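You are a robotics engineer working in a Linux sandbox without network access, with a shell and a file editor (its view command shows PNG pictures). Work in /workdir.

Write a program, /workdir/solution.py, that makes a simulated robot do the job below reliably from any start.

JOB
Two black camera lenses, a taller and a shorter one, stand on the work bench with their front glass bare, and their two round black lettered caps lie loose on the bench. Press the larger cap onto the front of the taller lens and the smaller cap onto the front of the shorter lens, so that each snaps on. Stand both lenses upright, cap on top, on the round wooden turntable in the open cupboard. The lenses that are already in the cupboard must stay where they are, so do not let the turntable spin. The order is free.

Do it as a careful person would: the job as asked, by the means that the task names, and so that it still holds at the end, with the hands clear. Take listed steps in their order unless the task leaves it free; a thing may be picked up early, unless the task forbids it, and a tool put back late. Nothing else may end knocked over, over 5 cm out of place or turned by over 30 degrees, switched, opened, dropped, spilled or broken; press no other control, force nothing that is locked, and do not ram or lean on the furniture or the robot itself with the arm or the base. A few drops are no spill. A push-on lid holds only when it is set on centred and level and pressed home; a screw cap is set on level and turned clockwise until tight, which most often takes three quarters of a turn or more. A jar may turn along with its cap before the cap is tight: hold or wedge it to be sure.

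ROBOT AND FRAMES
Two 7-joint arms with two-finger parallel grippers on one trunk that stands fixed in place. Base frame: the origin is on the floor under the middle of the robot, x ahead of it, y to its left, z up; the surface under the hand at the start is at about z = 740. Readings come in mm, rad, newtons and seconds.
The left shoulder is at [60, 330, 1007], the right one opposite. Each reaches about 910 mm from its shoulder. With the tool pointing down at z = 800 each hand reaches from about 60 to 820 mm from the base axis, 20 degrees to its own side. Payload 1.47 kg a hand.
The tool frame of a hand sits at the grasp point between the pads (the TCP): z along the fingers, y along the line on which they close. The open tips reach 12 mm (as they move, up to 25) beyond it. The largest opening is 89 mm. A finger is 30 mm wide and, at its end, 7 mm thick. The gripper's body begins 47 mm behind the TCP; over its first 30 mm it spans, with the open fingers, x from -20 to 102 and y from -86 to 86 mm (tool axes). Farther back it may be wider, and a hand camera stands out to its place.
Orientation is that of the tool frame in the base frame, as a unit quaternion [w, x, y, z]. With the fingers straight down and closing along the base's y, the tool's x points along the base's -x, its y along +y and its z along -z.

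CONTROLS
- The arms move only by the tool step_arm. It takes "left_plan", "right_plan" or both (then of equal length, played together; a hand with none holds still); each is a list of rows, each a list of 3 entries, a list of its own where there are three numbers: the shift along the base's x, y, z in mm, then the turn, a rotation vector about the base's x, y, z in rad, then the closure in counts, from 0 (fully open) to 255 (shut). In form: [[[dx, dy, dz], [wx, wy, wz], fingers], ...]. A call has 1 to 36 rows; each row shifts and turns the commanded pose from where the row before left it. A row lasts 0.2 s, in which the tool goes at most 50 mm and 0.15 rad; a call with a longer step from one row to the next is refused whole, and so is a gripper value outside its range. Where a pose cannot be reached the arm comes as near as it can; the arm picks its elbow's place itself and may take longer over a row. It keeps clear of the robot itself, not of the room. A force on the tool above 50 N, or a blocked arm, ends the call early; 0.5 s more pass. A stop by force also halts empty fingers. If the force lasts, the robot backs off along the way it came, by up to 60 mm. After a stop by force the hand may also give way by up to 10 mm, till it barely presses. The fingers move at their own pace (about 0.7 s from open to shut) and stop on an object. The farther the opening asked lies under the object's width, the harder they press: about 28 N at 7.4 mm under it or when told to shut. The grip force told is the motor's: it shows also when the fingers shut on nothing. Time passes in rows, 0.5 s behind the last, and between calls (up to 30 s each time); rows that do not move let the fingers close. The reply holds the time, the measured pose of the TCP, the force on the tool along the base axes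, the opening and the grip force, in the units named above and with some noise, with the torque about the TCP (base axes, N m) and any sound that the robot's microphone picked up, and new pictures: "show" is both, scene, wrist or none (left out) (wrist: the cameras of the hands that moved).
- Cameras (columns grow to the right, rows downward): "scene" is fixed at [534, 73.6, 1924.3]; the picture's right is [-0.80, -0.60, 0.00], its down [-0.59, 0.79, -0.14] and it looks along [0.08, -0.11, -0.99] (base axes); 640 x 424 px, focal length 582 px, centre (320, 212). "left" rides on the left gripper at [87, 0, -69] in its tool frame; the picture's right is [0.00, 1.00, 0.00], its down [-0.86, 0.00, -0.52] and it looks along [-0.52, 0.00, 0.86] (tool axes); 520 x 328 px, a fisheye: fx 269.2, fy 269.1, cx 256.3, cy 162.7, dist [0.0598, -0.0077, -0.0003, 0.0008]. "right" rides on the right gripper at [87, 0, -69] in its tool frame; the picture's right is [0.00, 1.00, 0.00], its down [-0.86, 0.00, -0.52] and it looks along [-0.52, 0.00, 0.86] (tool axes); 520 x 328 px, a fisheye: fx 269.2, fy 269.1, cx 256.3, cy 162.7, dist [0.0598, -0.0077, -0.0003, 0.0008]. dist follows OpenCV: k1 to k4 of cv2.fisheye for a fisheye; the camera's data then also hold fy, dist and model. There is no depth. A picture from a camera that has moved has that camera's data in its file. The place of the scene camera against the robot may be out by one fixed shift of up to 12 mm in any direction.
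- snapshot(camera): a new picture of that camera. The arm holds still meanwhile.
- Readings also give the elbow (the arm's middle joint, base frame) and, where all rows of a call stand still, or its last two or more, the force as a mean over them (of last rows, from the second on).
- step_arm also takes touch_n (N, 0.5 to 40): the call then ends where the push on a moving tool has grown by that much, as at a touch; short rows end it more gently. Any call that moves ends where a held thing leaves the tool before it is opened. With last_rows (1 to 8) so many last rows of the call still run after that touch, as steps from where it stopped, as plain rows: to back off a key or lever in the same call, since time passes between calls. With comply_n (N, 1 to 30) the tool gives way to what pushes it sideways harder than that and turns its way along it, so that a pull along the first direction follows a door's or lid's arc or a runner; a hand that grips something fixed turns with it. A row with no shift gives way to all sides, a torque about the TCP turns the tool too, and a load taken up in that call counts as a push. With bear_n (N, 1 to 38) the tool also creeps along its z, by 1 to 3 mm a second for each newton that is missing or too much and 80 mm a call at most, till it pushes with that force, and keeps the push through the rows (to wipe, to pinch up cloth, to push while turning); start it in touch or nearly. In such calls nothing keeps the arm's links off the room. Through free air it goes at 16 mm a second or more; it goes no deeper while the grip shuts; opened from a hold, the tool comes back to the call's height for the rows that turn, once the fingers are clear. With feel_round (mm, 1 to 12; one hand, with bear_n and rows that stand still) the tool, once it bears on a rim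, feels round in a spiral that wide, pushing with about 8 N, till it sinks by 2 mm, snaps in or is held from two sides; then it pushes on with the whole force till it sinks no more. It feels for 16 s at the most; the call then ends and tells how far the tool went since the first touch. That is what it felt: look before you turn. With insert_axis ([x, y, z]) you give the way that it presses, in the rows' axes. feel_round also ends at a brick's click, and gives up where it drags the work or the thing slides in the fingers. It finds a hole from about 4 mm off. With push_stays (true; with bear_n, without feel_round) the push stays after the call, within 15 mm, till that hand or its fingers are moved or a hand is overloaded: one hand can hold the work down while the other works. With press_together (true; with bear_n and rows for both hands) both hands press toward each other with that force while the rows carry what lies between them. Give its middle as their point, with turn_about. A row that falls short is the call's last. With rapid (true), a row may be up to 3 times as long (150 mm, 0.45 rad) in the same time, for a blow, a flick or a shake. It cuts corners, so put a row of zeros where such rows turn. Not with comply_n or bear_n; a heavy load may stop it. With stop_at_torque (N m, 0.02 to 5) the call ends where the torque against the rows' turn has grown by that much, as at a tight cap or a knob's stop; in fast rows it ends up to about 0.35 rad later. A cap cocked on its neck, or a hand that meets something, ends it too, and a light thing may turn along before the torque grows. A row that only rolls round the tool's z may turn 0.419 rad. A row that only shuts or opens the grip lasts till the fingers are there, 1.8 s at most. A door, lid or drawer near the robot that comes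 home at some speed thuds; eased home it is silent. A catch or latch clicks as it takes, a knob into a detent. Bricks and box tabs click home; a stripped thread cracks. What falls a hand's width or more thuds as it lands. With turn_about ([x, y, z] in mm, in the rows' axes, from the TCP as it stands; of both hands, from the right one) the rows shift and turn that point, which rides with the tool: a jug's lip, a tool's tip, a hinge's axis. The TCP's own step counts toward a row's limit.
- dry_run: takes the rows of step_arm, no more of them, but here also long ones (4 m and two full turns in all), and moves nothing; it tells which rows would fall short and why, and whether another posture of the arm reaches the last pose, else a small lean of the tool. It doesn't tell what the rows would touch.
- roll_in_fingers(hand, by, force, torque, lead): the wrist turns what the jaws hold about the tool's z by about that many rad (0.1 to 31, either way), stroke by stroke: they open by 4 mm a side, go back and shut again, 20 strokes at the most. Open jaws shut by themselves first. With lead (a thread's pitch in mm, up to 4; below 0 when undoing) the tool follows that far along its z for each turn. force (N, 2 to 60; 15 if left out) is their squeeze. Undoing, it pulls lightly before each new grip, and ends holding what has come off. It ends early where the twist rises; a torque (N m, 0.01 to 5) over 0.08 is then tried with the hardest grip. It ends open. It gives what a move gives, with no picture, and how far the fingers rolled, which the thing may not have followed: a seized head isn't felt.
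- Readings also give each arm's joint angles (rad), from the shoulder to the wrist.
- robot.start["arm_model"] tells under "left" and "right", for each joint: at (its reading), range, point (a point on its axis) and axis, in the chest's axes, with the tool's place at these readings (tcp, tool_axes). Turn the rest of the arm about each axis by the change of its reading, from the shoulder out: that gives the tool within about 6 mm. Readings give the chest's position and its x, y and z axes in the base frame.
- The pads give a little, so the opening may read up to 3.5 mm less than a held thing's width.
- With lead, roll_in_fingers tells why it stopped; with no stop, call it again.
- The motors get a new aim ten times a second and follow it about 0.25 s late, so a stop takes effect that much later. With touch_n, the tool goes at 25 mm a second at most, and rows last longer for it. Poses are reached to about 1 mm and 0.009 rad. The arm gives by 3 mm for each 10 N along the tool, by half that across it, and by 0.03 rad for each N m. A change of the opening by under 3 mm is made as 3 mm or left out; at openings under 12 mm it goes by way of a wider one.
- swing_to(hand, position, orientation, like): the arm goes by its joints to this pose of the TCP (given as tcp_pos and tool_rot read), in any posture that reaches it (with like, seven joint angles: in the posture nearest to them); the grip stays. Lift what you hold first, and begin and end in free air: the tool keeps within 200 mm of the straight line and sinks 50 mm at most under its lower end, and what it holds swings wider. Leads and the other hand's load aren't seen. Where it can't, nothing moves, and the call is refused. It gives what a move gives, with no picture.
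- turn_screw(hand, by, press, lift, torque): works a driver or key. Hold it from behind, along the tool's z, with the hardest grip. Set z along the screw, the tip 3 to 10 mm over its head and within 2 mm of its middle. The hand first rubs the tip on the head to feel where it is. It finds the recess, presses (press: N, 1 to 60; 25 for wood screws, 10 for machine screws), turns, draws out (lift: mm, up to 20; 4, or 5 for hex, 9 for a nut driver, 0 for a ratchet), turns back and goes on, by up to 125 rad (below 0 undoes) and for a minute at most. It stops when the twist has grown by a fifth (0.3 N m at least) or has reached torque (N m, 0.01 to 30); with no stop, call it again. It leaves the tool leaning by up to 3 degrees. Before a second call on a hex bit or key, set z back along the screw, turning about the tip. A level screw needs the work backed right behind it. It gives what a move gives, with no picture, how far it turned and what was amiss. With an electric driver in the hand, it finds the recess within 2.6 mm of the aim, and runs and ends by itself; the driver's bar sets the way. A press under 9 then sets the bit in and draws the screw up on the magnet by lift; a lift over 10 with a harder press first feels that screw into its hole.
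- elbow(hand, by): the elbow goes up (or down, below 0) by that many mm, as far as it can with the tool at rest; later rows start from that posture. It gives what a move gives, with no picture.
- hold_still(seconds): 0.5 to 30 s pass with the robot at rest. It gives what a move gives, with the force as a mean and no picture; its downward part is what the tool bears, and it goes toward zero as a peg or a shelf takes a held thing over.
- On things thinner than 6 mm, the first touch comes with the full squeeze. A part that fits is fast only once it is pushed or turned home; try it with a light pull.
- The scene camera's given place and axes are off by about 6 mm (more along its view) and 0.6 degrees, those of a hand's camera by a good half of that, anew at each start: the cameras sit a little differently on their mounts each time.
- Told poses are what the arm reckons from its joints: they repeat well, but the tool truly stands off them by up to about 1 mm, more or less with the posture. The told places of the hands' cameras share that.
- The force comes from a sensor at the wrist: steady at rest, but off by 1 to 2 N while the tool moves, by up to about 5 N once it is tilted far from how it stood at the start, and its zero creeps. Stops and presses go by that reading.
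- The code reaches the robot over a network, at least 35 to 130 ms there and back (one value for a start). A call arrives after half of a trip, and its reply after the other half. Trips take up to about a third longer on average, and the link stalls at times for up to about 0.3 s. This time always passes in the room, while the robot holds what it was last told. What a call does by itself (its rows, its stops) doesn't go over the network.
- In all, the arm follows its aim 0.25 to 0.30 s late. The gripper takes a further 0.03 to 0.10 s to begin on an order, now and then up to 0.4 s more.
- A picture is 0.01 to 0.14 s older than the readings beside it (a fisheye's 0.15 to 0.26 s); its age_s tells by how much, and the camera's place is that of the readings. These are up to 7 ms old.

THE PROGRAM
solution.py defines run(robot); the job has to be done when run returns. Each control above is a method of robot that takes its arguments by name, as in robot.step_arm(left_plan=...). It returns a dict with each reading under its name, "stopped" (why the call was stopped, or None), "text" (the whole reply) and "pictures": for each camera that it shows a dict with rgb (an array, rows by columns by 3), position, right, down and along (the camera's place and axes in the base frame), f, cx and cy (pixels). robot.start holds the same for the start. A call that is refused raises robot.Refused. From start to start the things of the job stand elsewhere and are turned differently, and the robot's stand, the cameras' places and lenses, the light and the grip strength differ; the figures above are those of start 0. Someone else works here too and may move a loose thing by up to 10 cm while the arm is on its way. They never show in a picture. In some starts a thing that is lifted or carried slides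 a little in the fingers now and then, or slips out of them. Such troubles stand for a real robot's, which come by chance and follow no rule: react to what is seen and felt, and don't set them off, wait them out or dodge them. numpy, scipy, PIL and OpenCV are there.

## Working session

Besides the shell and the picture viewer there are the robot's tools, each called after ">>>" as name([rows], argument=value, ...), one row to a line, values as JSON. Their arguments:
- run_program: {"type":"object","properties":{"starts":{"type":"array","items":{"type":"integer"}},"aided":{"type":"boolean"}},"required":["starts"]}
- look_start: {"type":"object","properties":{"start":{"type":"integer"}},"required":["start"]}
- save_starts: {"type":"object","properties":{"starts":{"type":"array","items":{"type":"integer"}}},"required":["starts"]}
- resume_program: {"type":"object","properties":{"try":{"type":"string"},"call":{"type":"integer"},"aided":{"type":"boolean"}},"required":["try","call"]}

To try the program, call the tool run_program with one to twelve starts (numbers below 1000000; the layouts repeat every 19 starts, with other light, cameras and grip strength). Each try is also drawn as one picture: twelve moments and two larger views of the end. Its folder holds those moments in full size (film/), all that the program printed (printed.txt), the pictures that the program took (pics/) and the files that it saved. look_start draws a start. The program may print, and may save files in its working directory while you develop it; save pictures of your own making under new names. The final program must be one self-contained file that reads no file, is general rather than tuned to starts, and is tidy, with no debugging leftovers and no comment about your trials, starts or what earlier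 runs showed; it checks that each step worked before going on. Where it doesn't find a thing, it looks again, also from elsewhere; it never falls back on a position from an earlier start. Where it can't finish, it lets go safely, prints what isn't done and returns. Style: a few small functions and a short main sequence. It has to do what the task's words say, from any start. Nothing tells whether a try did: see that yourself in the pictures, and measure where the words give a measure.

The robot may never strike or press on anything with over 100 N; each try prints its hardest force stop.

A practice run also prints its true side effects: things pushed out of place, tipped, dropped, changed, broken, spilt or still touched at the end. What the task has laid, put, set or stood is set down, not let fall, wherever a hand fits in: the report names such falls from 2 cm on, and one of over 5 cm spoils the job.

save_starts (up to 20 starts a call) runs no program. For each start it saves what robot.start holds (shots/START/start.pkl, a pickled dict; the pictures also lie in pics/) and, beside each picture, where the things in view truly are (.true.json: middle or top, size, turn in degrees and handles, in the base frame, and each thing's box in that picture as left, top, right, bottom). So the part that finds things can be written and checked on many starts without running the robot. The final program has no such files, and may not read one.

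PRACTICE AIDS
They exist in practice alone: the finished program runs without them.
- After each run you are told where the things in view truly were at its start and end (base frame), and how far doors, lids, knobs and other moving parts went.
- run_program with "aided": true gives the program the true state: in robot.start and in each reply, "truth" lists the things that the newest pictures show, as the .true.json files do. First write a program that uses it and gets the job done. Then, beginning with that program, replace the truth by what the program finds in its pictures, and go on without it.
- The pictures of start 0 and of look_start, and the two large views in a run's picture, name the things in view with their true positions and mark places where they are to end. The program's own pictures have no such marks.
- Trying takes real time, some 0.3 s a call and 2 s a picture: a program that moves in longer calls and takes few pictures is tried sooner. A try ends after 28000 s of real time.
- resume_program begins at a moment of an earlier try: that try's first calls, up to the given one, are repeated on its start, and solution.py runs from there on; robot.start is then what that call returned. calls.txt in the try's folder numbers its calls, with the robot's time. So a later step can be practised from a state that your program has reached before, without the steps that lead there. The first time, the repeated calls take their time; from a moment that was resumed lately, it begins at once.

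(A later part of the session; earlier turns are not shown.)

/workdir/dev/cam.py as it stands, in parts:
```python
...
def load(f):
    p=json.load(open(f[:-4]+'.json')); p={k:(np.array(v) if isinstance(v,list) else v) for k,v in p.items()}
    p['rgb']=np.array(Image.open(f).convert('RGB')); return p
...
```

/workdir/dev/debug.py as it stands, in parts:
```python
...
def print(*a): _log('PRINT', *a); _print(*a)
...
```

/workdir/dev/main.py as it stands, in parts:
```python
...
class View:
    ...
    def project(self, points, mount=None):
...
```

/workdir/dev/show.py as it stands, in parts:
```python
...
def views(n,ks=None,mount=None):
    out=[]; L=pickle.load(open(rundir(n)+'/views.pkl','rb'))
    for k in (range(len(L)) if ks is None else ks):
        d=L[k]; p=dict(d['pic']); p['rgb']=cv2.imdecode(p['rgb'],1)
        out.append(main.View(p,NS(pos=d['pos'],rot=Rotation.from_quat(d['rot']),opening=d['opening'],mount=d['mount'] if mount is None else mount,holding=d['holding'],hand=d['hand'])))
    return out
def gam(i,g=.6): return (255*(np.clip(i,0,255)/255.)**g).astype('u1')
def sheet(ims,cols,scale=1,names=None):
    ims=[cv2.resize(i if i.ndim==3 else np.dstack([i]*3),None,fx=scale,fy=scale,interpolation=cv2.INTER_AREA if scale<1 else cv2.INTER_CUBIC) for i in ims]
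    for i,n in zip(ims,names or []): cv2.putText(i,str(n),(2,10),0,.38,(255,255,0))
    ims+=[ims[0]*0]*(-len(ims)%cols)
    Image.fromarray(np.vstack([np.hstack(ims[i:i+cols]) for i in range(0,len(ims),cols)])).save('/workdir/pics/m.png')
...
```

```bash
cd /workdir && head -c 9000 runs/012*/log.txt; python3 dev/show.py 3 0.8 12:0,1,2,3,4,5,6,7,8
```

```text
#1 3.6 swing r [ 349.5 -390.9 1137.2] F [0.1, 0.1, 0.0] M [-0.02, 0.02, 0.0] op 88.8 0.0 q [-0.18, -0.57, -0.02, 2.07, -0.01, 1.65, 0.01]
== attempt   left
== calibrate  left
== survey  left
#2 7.1 swing l [ 439.6  170.1 1049.7] F [-0.6, -0.3, 0.4] M [0.04, -0.03, 0.04] op 88.8 0.2 q [0.41, -0.56, -0.01, 2.47, -0.0, 0.79, 0.0]
#3 8.1 step_ l [ 440.6  170.6 1050.5] F [-0.7, -0.4, 0.3] M [0.05, -0.07, 0.04] op 88.8 0.1 q [0.41, -0.55, -0.01, 2.47, -0.0, 0.79, 0.0]
#4 look 0
    T ultra-wide lens [530.0, -70.0, 771.0] 0
    T wide-angle lens [530.0, 70.0, 792.0] 0
    T wide-angle lens front cap [592.0, 30.0, 744.0] 0
#5 10.0 step_ l [ 439.8   18.7 1049.6] F [-0.5, -1.0, 0.9] M [0.16, -0.02, 0.08] op 88.8 0.0 q [0.55, -0.27, 0.13, 2.24, 0.05, 0.74, -0.03]
#6 look 1
    T ultra-wide lens front cap [612.0, -150.0, 744.0] 0
#7 12.0 step_ l [ 439.9 -129.8 1050.2] F [-0.6, -1.4, 0.5] M [0.2, -0.03, 0.1] op 88.8 0.0 q [0.64, 0.08, 0.25, 1.86, -0.04, 0.76, 0.03]
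#8 look 2
    discs 38.6 0.67@532,72 0.30@232,-302 0.26@230,-242 0.26@522,-30
    fit taller lens [0, 1, 2] [533.2  72.2 740. ] d [1.2 0.2 0. ] match 0.78  
    discs 34.4 0.66@532,-68 0.42@644,376 0.39@600,-142 0.36@532,70
    fit shorter lens [0, 1, 2] [534.  -67.8 740. ] d [2.  0.2 0. ] match 0.72  
    discs 37.2 0.86@668,406 0.69@596,32 0.66@622,-146 0.54@540,-74
    letter 0.9 [668.  406.  746.5] [0, 1, 2]
    letter 12.7 [596.   32.  746.5] [0, 1, 2]
    fit larger cap [0, 1, 2] [596.1  31.9 740. ] d [ 0.1 -0.1  0. ] match 0.67  
    discs 32.2 0.79@618,-148 0.54@668,408 0.49@598,28 0.47@536,-66
    letter 22.1 [ 618.  -148.   746.5] [0, 1, 2]
    fit smaller cap [0, 1, 2] [ 616.9 -148.4  740. ] d [-1.1 -0.4  0. ] match 0.77  
#9 19.0 step_ l [533.4  74.  893.6] F [0.0, -0.2, 0.1] M [0.03, 0.02, 0.01] op 88.8 0.1 q [0.55, 0.3, -0.05, 1.88, 0.02, 0.96, 1.91]
#10 look 3
#11 23.1 step_ l [533.5  72.2 895.6] F [0.0, 0.1, -0.2] M [-0.02, 0.0, 0.0] op 88.8 0.0 q [0.33, 0.3, 0.19, 1.87, -0.07, 0.97, 0.04]
#12 look 4
#13 27.3 step_ l [533.5  71.9 895.9] F [0.2, 0.0, 0.0] M [-0.01, 0.03, 0.0] op 88.8 0.0 q [0.1, 0.32, 0.44, 1.87, -0.16, 0.97, -1.81]
#14 look 5
    fit taller lens [0, 1, 2, 3, 4, 5] [530.1  69.8 740. ] d [-3.1 -2.4  0. ] match 0.75 ('MOUNT', array([-0.7,  2.2, -0.9]), array([-1. , -6.8, -0.3]), np.float64(-0.43)) 
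== attempt  
== find_turntable 
#15 28.5 step_ l [533.1  72.  905. ] F [0.1, -0.1, -0.2] M [0.02, 0.02, 0.01] op 88.8 0.0 q [0.1, 0.32, 0.44, 1.86, -0.16, 1.0, -1.81]
#16 31.9 swing l [ 599.8  110.5 1083.5] F [-2.0, -0.9, 2.1] M [0.11, 0.29, 0.25] op 88.8 0.0 q [-0.77, 1.18, 1.73, 2.4, 0.41, -1.22, -1.41]
#17 32.9 step_ l [ 600.2  109.4 1082.9] F [-2.0, -0.8, 2.0] M [0.1, 0.29, 0.22] op 88.8 0.1 q [-0.76, 1.18, 1.73, 2.39, 0.41, -1.23, -1.41]
#18 look 6
    T ultra-wide lens [530.0, -80.0, 771.0] 0
    T wide-angle lens [533.0, 2.0, 776.0] 87
    T wide-angle lens front cap [594.0, 30.0, 744.0] 0
#19 34.6 step_ l [ 599.6  -10.  1082.4] F [-2.0, -1.4, 2.2] M [0.17, 0.28, 0.35] op 88.8 0.0 q [-0.47, 1.17, 1.65, 2.19, 0.39, -1.13, -1.43]
#20 look 7
    discs 164 0.32@974,-48 0.21@1002,-60 0.18@958,-10 0.15@928,-12
    fit turntable [6, 7] [977.7 -49.1 983. ] d [ 3.7 -1.1  0. ] match 0.55  
== attempt   taller lens
== cap_lens  taller lens
== survey  left taller lens larger cap
#21 39.0 swing l [ 439.8  169.6 1050.5] F [-0.7, -0.5, 0.7] M [0.07, -0.04, 0.06] op 88.8 0.2 q [0.41, -0.56, -0.0, 2.47, -0.01, 0.79, 0.01]
#22 40.1 step_ l [ 440.   170.7 1049. ] F [-0.6, -0.3, 0.5] M [0.05, -0.04, 0.05] op 88.8 0.1 q [0.41, -0.55, -0.01, 2.47, -0.0, 0.79, 0.0]
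#23 look 8
#24 42.0 step_ l [ 440.    19.8 1050.1] F [-0.6, -0.8, 0.7] M [0.13, -0.05, 0.09] op 88.8 0.0 q [0.56, -0.28, 0.12, 2.24, 0.05, 0.73, -0.04]
#25 look 9
#26 43.9 step_ l [ 440.3 -130.9 1050.3] F [-0.5, -1.1, 0.6] M [0.17, -0.04, 0.08] op 88.8 0.0 q [0.64, 0.09, 0.25, 1.85, -0.04, 0.77, 0.02]
#27 look 10
    discs 38.6 0.36@522,-40 0.30@532,-10 0.29@560,14 0.27@224,-282
    fit taller lens [8, 9, 10] [527.9 -42.  740. ] d [ 5.9 -2.   0. ] match 0.24  
    discs 34.4 0.61@530,-80 0.43@642,372 0.39@600,-146 0.36@538,362
    fit shorter lens [8, 9, 10] [641.9 372.2 740. ] d [-0.1  0.2  0. ] match 0.26  
    discs 37.2 0.84@662,400 0.66@618,-150 0.63@594,30 0.40@538,-90
    letter 19.2 [ 618.  -150.   746.5] [8, 9, 10]
    fit larger cap [8, 9, 10] [ 618.5 -149.5  740. ] d [0.5 0.5 0. ] match 0.51  
    discs 32.2 0.83@614,-150 0.57@664,402 0.45@598,30 0.41@568,10
    letter 7.9 [598.   30.  746.5] [8, 9, 10]
    letter 3.0 [568.   10.  746.5] [8, 9, 10]
== calibrate  right
== survey  right
#28 47.6 swing l [ 350.6  389.4 1136.8] F [0.3, 0.0, 0.0] M [-0.01, 0.05, 0.02] op 88.8 0.0 q [-0.19, -0.58, -0.01, 2.08, -0.0, 1.64, 0.01]
#29 49.4 swing r [ 440.4 -170.4 1049.7] F [0.4, 0.0, 0.0] M [-0.03, 0.04, 0.01] op 88.8 0.1 q [0.39, -0.55, 0.01, 2.46, 0.01, 0.8, -0.01]
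#30 50.4 step_ r [ 439.9 -170.1 1049.9] F [-0.1, 0.0, 0.3] M [-0.05, 0.0, -0.01] op 88.8 0.1 q [0.39, -0.56, 0.01, 2.47, 0.01, 0.79, -0.0]
#31 look 11
#32 52.3 step_ r [ 439.9  -19.2 1049.8] F [-0.3, 0.0, 0.1] M [-0.03, -0.03, -0.03] op 88.8 0.0 q [0.54, -0.27, 0.13, 2.24, 0.07, 0.73, -0.05]
#33 look 12
#34 54.4 step_ r [ 439.6  129.5 1050.4] F [-0.2, 0.0, 0.0] M [-0.02, -0.01, -0.03] op 88.8 0.2 q [0.62, 0.08, 0.27, 1.87, -0.04, 0.75, 0.03]
#35 look 13
    discs 38.6 0.32@532,-2 0.31@528,-34 0.30@536,-86 0.26@222,272
    discs 34.4 0.54@532,-78 0.37@530,26 0.32@582,32 0.30@598,-120
    fit shorter lens [11, 12, 13] [532.1 -78.3 740. ] d [ 0.1 -0.3  0. ] match 0.69  
    discs 37.2 0.64@596,32 0.60@618,-146 0.46@538,-88 0.32@572,4
    letter 16.4 [596.   32.  746.5] [11, 12, 13]
    fit larger cap [11, 12, 13] [597.   32.6 740. ] d [1.  0.6 0. ] match 0.59  
    discs 32.2 0.83@614,-148 0.43@546,-94 0.42@604,32 0.36@570,12
    letter 19.1 [ 614.  -148.   746.5] [11, 12, 13]
    fit smaller cap [11, 12, 13] [ 614.5 -148.4  740. ] d [ 0.5 -0.4  0. ] match 0.84  
#36 61.3 step_ r [532.7 -78.6 894.2] F [-0.4, 0.1, 0.2] M [-0.01, -0.05, 0.0] op 88.8 0.1 q [0.29, 0.3, 0.22, 1.88, -0.08, 0.97, -1.86]
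#37 look 14
#38 65.5 step_ r [533.  -78.5 894.3] F [-0.1, 0.3, 0.1] M [-0.04, 0.0, -0.01] op 88.8 0.1 q [0.48, 0.29, 0.01, 1.88, -0.0, 0.97, 0.0]
#39 look 15
#40 69.6 step_ r [531.5 -78.4 894.6] F [-0.1, 0.1, 0.0] M [0.0, -0.01, 0.0] op 88.8 0.0 q [0.72, 0.3, -0.26, 1.89, 0.09, 0.97, 1.86]
#41 look 16
    fit shorter lens [11, 12, 13, 14, 15, 16] [530.9 -81.  740. ] d [-1.2 -2.7  0. ] match 0.68 ('MOUNT', array([-0.1, -1.4,  4. ]), array([ 5.7, -4.3,  1. ]), np.float64(-0.02)) 
PRINT cap_lens: the views of the lens do not agree
#42 71.9 step_ l [ 350.1  390.1 1136.7] F [-0.2, -0.1, 0.0] M [0.01, -0.01, 0.01] op 88.8 0.2 q [-0.19, -0.58, -0.01, 2.08, -0.0, 1.64, 0.01]
#43 72.9 step_ r [531.1 -78.6 904.6] F [0.0, 0.0, 0.1] M [0.02, 0.0, 0.0] op 88.8 0.0 q [0.72, 0.28, -0.26, 1.88, 0.08, 0.99, 1.86]
#44 74.1 step_ r [531.1 -78.6 904.5] F [-0.1, 0.0, 0.0] M [0.01, -0.02, 0.0] op 88.8 0.0 q [0.72, 0.28, -0.26, 1.88, 0.08, 0.99, 1.86]
== cap_lens  taller lens
== survey  left taller lens larger cap
#45 76.6 swing r [ 411.8 -342.2 1082.9] F [0.4, 0.0, 0.8] M [0.02, 0.04, 0.0] op 88.8 0.1 q [0.02, -0.3, -0.07, 1.99, 0.02, 1.6, 0.33]
    >> stops so far: 1, the hardest at 62 N
    >> stopped (right hand): the force on the tool passed its limit at 62 N (the readings are from after the stop); the commanded pose is now the measured one
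PRINT cap_lens: the right arm was stopped: stopped (right hand): the force on the tool passed its limit at 62 N (the readings are from after the stop); the commanded pose is now the measured one
#46 77.8 step_ l [ 350.1  389.4 1137. ] F [0.1, -0.2, 0.1] M [0.03, 0.02, 0.01] op 88.8 0.1 q [-0.19, -0.58, -0.01, 2.08, -0.0, 1.64, 0.01]
    >> stops so far: 1, the hardest at 62 N
#47 79.0 step_ r [ 412.6 -341.6 1080.7] F [-0.1, 0.0, 0.1] M [0.03, 0.0, -0.01] op 88.8 0.1 q [0.02, -0.3, -0.06, 2.0, 0.02, 1.58, 0.34]
    >> stops so far: 1, the hardest at 62 N
== cap_lens  taller lens
== survey  left taller lens larger cap
#48 80.1 swing r [ 394.6 -359.1 1099.7] F [0.1, -0.2, -0.1] M [0.05, 0.02, 0.0] op 88.8 0.1 q [-0.04, -0.39, -0.05, 2.02, 0.01, 1.6, 0.22]
    >> stops so far: 2, the hardest at 62 N
    >> stopped (right hand): the force on the tool passed its limit at 50 N (the readings are from after the stop); the commanded pose is now the measured one
PRINT cap_lens: the right arm was stopped: stopped (right hand): the force on the tool passed its limit at 50 N (the readings are from after the stop); the commanded pose is now the measured one
#49 81.4 step_ l [ 350.   389.6 1137. ] F [0.0, 0.0, 0.1] M [0.0, 0.02, 0.02] op 88.8 0.1 q [-0.19, -0.58, -0.01, 2.08, -0.0, 1.64, 0.01]
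    >> stops so far: 2, the hardest at 62 N
#50 82.6 step_ r [ 394.4 -358.5 1099.4] F [0.0, -0.1, 0.2] M [0.04, 0.0, 0.0] op 88.8 0.0 q [-0.04, -0.39, -0.05, 2.03, 0.01, 1.6, 0.22]
    >> stops so far: 2, the hardest at 62 N
PRINT TROUBLE gave up
```

View /workdir/pics/m.png

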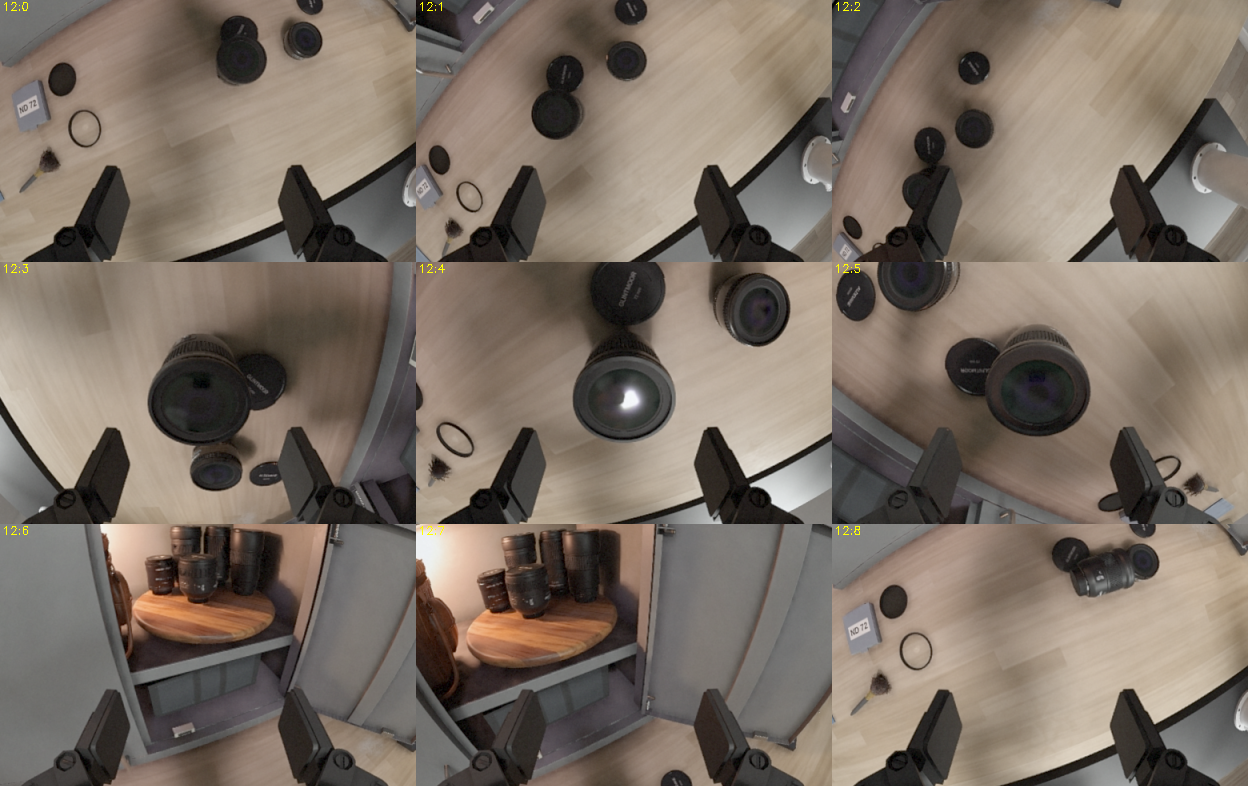

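View /workdir/start0/pics/000_scene.png

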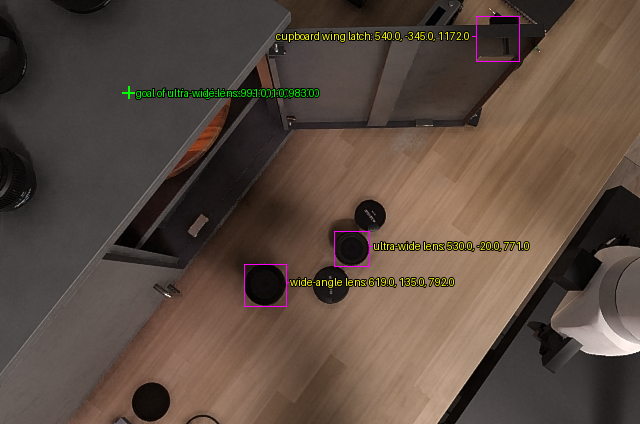

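```bash
cd /workdir && cat runs/012*/printed.txt | tail -5; ls runs/012*/film; python3 - <<'E'
import pickle,json,glob,numpy as np
np.set_printoptions(precision=2,suppress=True,linewidth=200)
for s in range(19):
    S=pickle.load(open(f'shots/{s}/start.pkl','rb'))
    T={}
    for f in glob.glob(f'shots/{s}/pics/*.true.json'):
        j=json.load(open(f)); j=j if isinstance(j,list) else j.get('things',j)
        for t in j: T[t['name']]=t
    print(s,S['left_tcp_pos'],S['left_joint angles'][6],S['right_tcp_pos'],S['right_joint angles'][6],[(n[:14],t.get('centre')) for n,t in T.items() if 'latch' in n or 'door' in n or 'front cap' in n])
print(np.array(S['arm_model']['left']['range']))
E
```

```text
cap_lens: the views of the lens do not agree
cap_lens: the right arm was stopped: stopped (right hand): the force on the tool passed its limit at 62 N (the readings are from after the stop); the commanded pose is now the measured one
cap_lens: the right arm was stopped: stopped (right hand): the force on the tool passed its limit at 50 N (the readings are from after the stop); the commanded pose is now the measured one
TROUBLE gave up
00_0s.png
01_7s.png
02_19s.png
03_27s.png
04_33s.png
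05_39s.png
06_54s.png
07_61s.png
08_70s.png
09_77s.png
10_83s.png
11_83s.png
0 [337.9, 198.2, 1216.5] -2.583 [310.2, -78.9, 1279.6] -2.363 [('cupboard wing ', [540.0, -345.0, 1172.0])]
1 [294.5, 126.6, 1266.0] -2.379 [298.9, -115.6, 1274.6] -2.426 [('cupboard wing ', [540.0, -345.0, 1172.0])]
2 [344.9, 183.8, 1185.6] -2.372 [364.4, -142.1, 1213.4] -2.452 [('cupboard wing ', [540.0, -345.0, 1172.0]), ('right cupboard', [646.0, -255.0, 990.0])]
3 [348.4, 178.7, 1266.4] -2.466 [358.2, -157.8, 1210.9] -2.445 [('cupboard wing ', [540.0, -345.0, 1172.0]), ('right cupboard', [646.0, -255.0, 990.0])]
4 [347.2, 179.9, 1229.1] -2.426 [367.1, -135.4, 1211.7] -2.456 [('cupboard wing ', [540.0, -345.0, 1172.0]), ('right cupboard', [646.0, -255.0, 990.0])]
5 [348.6, 178.8, 1246.7] -2.471 [310.7, -77.5, 1271.2] -2.37 [('cupboard wing ', [540.0, -345.0, 1172.0])]
6 [357.7, 158.9, 1264.9] -2.499 [356.7, -161.6, 1227.6] -2.461 [('cupboard wing ', [540.0, -345.0, 1172.0]), ('right cupboard', [646.0, -255.0, 990.0])]
7 [326.5, 216.6, 1289.3] -2.459 [381.7, -87.8, 1221.2] -2.501 [('cupboard wing ', [540.0, -295.0, 1172.0]), ('right cupboard', [646.0, -205.0, 990.0])]
8 [270.4, 171.8, 1288.2] -2.375 [382.9, -80.3, 1189.7] -2.487 [('cupboard wing ', [540.0, -295.0, 1172.0]), ('right cupboard', [646.0, -205.0, 990.0])]
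9 [342.7, 190.8, 1203.2] -2.508 [363.0, -144.6, 1244.2] -2.475 [('cupboard wing ', [540.0, -345.0, 1172.0]), ('right cupboard', [646.0, -255.0, 990.0])]
10 [348.2, 179.4, 1200.4] -2.475 [367.7, -135.2, 1220.4] -2.484 [('cupboard wing ', [540.0, -345.0, 1172.0]), ('right cupboard', [646.0, -255.0, 990.0])]
11 [355.0, 164.8, 1193.4] -2.426 [365.8, -139.4, 1190.4] -2.457 [('cupboard wing ', [540.0, -345.0, 1172.0]), ('right cupboard', [646.0, -255.0, 990.0])]
12 [359.4, 154.4, 1227.9] -2.466 [285.6, -144.8, 1289.3] -2.393 [('cupboard wing ', [540.0, -395.0, 1172.0])]
13 [348.5, 178.9, 1216.8] -2.428 [363.1, -146.1, 1188.5] -2.429 [('cupboard wing ', [540.0, -345.0, 1172.0]), ('right cupboard', [646.0, -255.0, 990.0])]
14 [297.6, 118.8, 1265.6] -2.403 [362.7, -147.9, 1224.7] -2.461 [('cupboard wing ', [540.0, -395.0, 1172.0]), ('right cupboard', [646.0, -305.0, 990.0])]
15 [360.4, 152.6, 1183.8] -2.55 [310.3, -79.5, 1256.5] -2.372 [('cupboard wing ', [540.0, -345.0, 1172.0]), ('wide-angle len', [368.0, 80.0, 744.0])]
16 [324.2, 219.0, 1219.2] -2.501 [315.5, -56.2, 1260.7] -2.332 [('cupboard wing ', [540.0, -295.0, 1172.0])]
17 [361.9, 150.1, 1206.8] -2.461 [357.7, -159.5, 1259.6] -2.459 [('cupboard wing ', [540.0, -395.0, 1172.0]), ('right cupboard', [646.0, -305.0, 990.0])]
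18 [323.4, 220.4, 1189.6] -2.395 [311.9, -71.9, 1260.6] -2.342 [('cupboard wing ', [540.0, -295.0, 1172.0])]
[[-3.05  3.05]
 [-2.02  2.06]
 [-3.05  3.05]
 [-0.05  3.16]
 [-3.05  3.05]
 [-1.66  3.11]
 [-3.05  3.05]]
```

View /workdir/runs/012_start14/film.png

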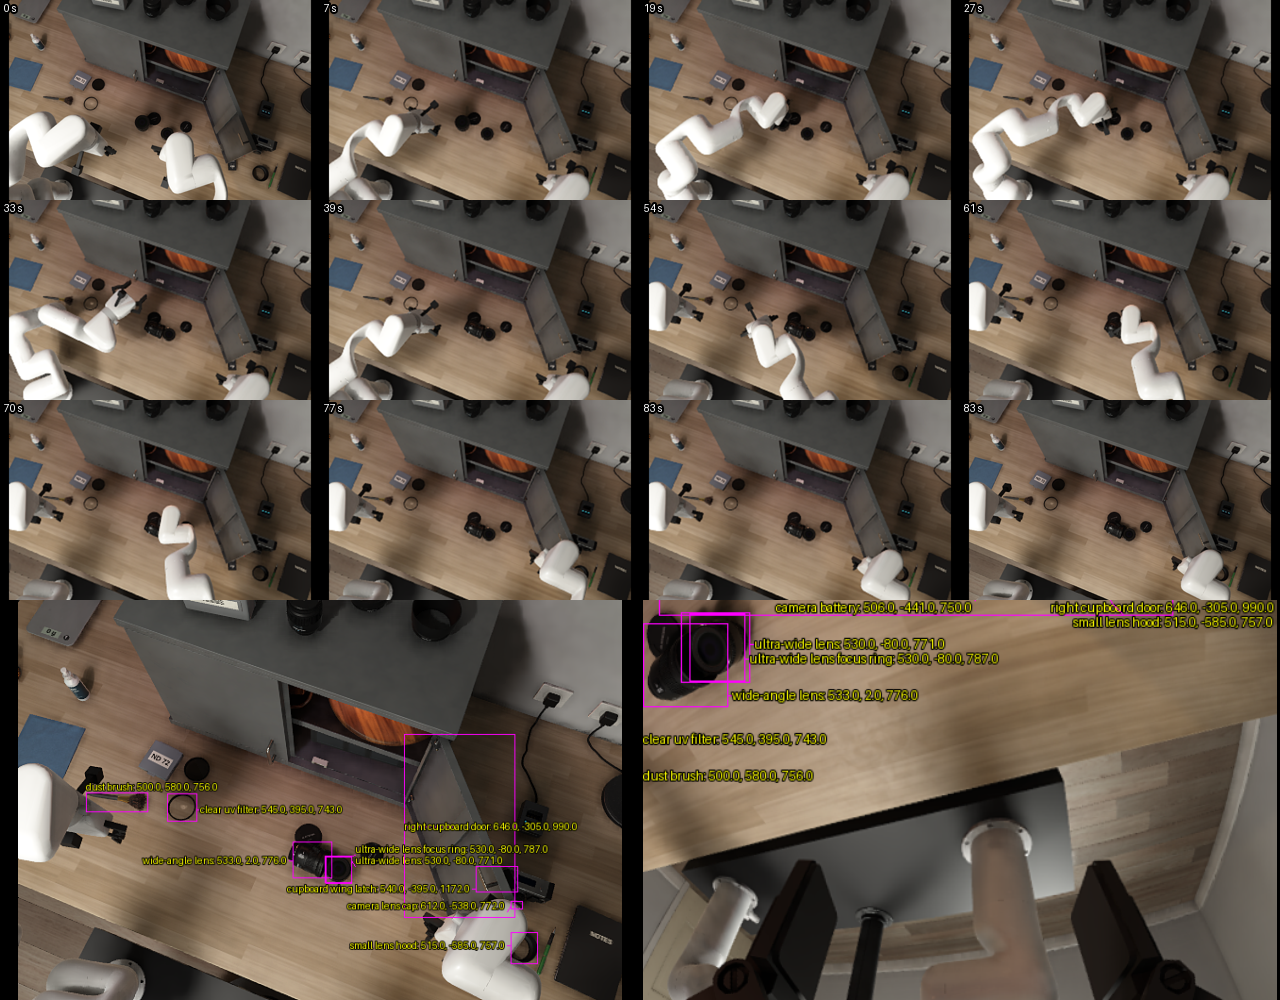

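```bash
cd /workdir && cat > /tmp/a.py <<'E'
import sys; sys.path.insert(0,'dev')
from show import *
import main
V=views(12,[6,7]); ims=[]
for v in V:
    print(v.picture['position'], v.arm.mount)
    sh=150*(v.rgb[...,2]+10)/(v.rgb[...,0]+10)
    for base in (gam(v.picture['rgb']), np.dstack([np.clip(sh*1.5,0,255).astype('u1')]*3)):
        im=cv2.resize(base,None,fx=3,fy=3,interpolation=cv2.INTER_CUBIC)
        for (r,z),c in zip([(159,0),(164,-9),(161,-16)],[(0,255,0),(255,255,0),(0,255,255)]):
            for p in v.project(np.array([991,-49,983])+main.CIRCLE*r+main.UP*z): cv2.circle(im,tuple((p*3+1).round().astype(int)),1,c,-1)
        c=(v.project(np.array([991.,-49,983]))*3).astype(int)
        ims.append(im[c[1]-130:c[1]+230,c[0]-320:c[0]+320])
sheet(ims,2)
E
python3 /tmp/a.py; python3 - <<'E'
import json,glob
for f in glob.glob('/workdir/shots/14/pics/*.true.json')+glob.glob('/workdir/shots/2/pics/*.true.json'):
    j=json.load(open(f)); j=j if isinstance(j,list) else j.get('things',j)
    for t in j:
        if 'turn' in t['name'] or 'goal' in t['name'] or 'latch' in t['name']: print(t)
E
```

```text
[ 543.8  131.8 1175.6] [-0.67  2.2  -0.85 -0.   -0.01 -0.   -0.43]
[ 547.9   22.2 1175.3] [-0.67  2.2  -0.85 -0.   -0.01 -0.   -0.43]
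{'name': 'turntable platter', 'top': [991.0, -49.0, 983.0], 'size': [300.0, 300.0], 'yaw': -90.0}
{'name': 'cupboard wing latch', 'centre': [540.0, -395.0, 1172.0], 'handles': [[547.0, -408.0, 1172.0]], 'moves': 'turns', 'axis': [-0.62, 0.79, 0.0], 'pivot': [536.0, -394.0, 1172.0], 'now': 90.0, 'shut_open': [0.0, 90.0], 'box': [485, 282, 529, 309]}
{'name': 'turntable platter', 'top': [991.0, -49.0, 983.0], 'size': [300.0, 300.0], 'yaw': -90.0}
{'name': 'cupboard wing latch', 'centre': [540.0, -395.0, 1172.0], 'handles': [[547.0, -408.0, 1172.0]], 'moves': 'turns', 'axis': [-0.62, 0.79, 0.0], 'pivot': [536.0, -394.0, 1172.0], 'now': 90.0, 'shut_open': [0.0, 90.0], 'box': [39, 283, 69, 309]}
{'name': 'turntable platter', 'top': [991.0, -49.0, 983.0], 'size': [300.0, 300.0], 'yaw': -90.0}
{'name': 'cupboard wing latch', 'centre': [540.0, -395.0, 1172.0], 'handles': [[547.0, -408.0, 1172.0]], 'moves': 'turns', 'axis': [-0.62, 0.79, 0.0], 'pivot': [536.0, -394.0, 1172.0], 'now': 90.0, 'shut_open': [0.0, 90.0], 'box': [-33, 258, -18, 277]}
{'name': 'turntable platter', 'top': [991.0, 1.0, 983.0], 'size': [300.0, 300.0], 'yaw': -90.0}
{'name': 'cupboard wing latch', 'centre': [540.0, -345.0, 1172.0], 'handles': [[547.0, -358.0, 1172.0]], 'moves': 'turns', 'axis': [-0.62, 0.79, 0.0], 'pivot': [536.0, -344.0, 1172.0], 'now': 90.0, 'shut_open': [0.0, 90.0], 'box': [457, 370, 503, 413]}
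{'name': 'turntable platter', 'top': [991.0, 1.0, 983.0], 'size': [300.0, 300.0], 'yaw': -90.0}
{'name': 'cupboard wing latch', 'centre': [540.0, -345.0, 1172.0], 'handles': [[547.0, -358.0, 1172.0]], 'moves': 'turns', 'axis': [-0.62, 0.79, 0.0], 'pivot': [536.0, -344.0, 1172.0], 'now': 90.0, 'shut_open': [0.0, 90.0]}
{'name': 'turntable platter', 'top': [991.0, 1.0, 983.0], 'size': [300.0, 300.0], 'yaw': -90.0}
{'name': 'cupboard wing latch', 'centre': [540.0, -345.0, 1172.0], 'handles': [[547.0, -358.0, 1172.0]], 'moves': 'turns', 'axis': [-0.62, 0.79, 0.0], 'pivot': [536.0, -344.0, 1172.0], 'now': 90.0, 'shut_open': [0.0, 90.0], 'box': [-54, 286, -48, 297]}
```

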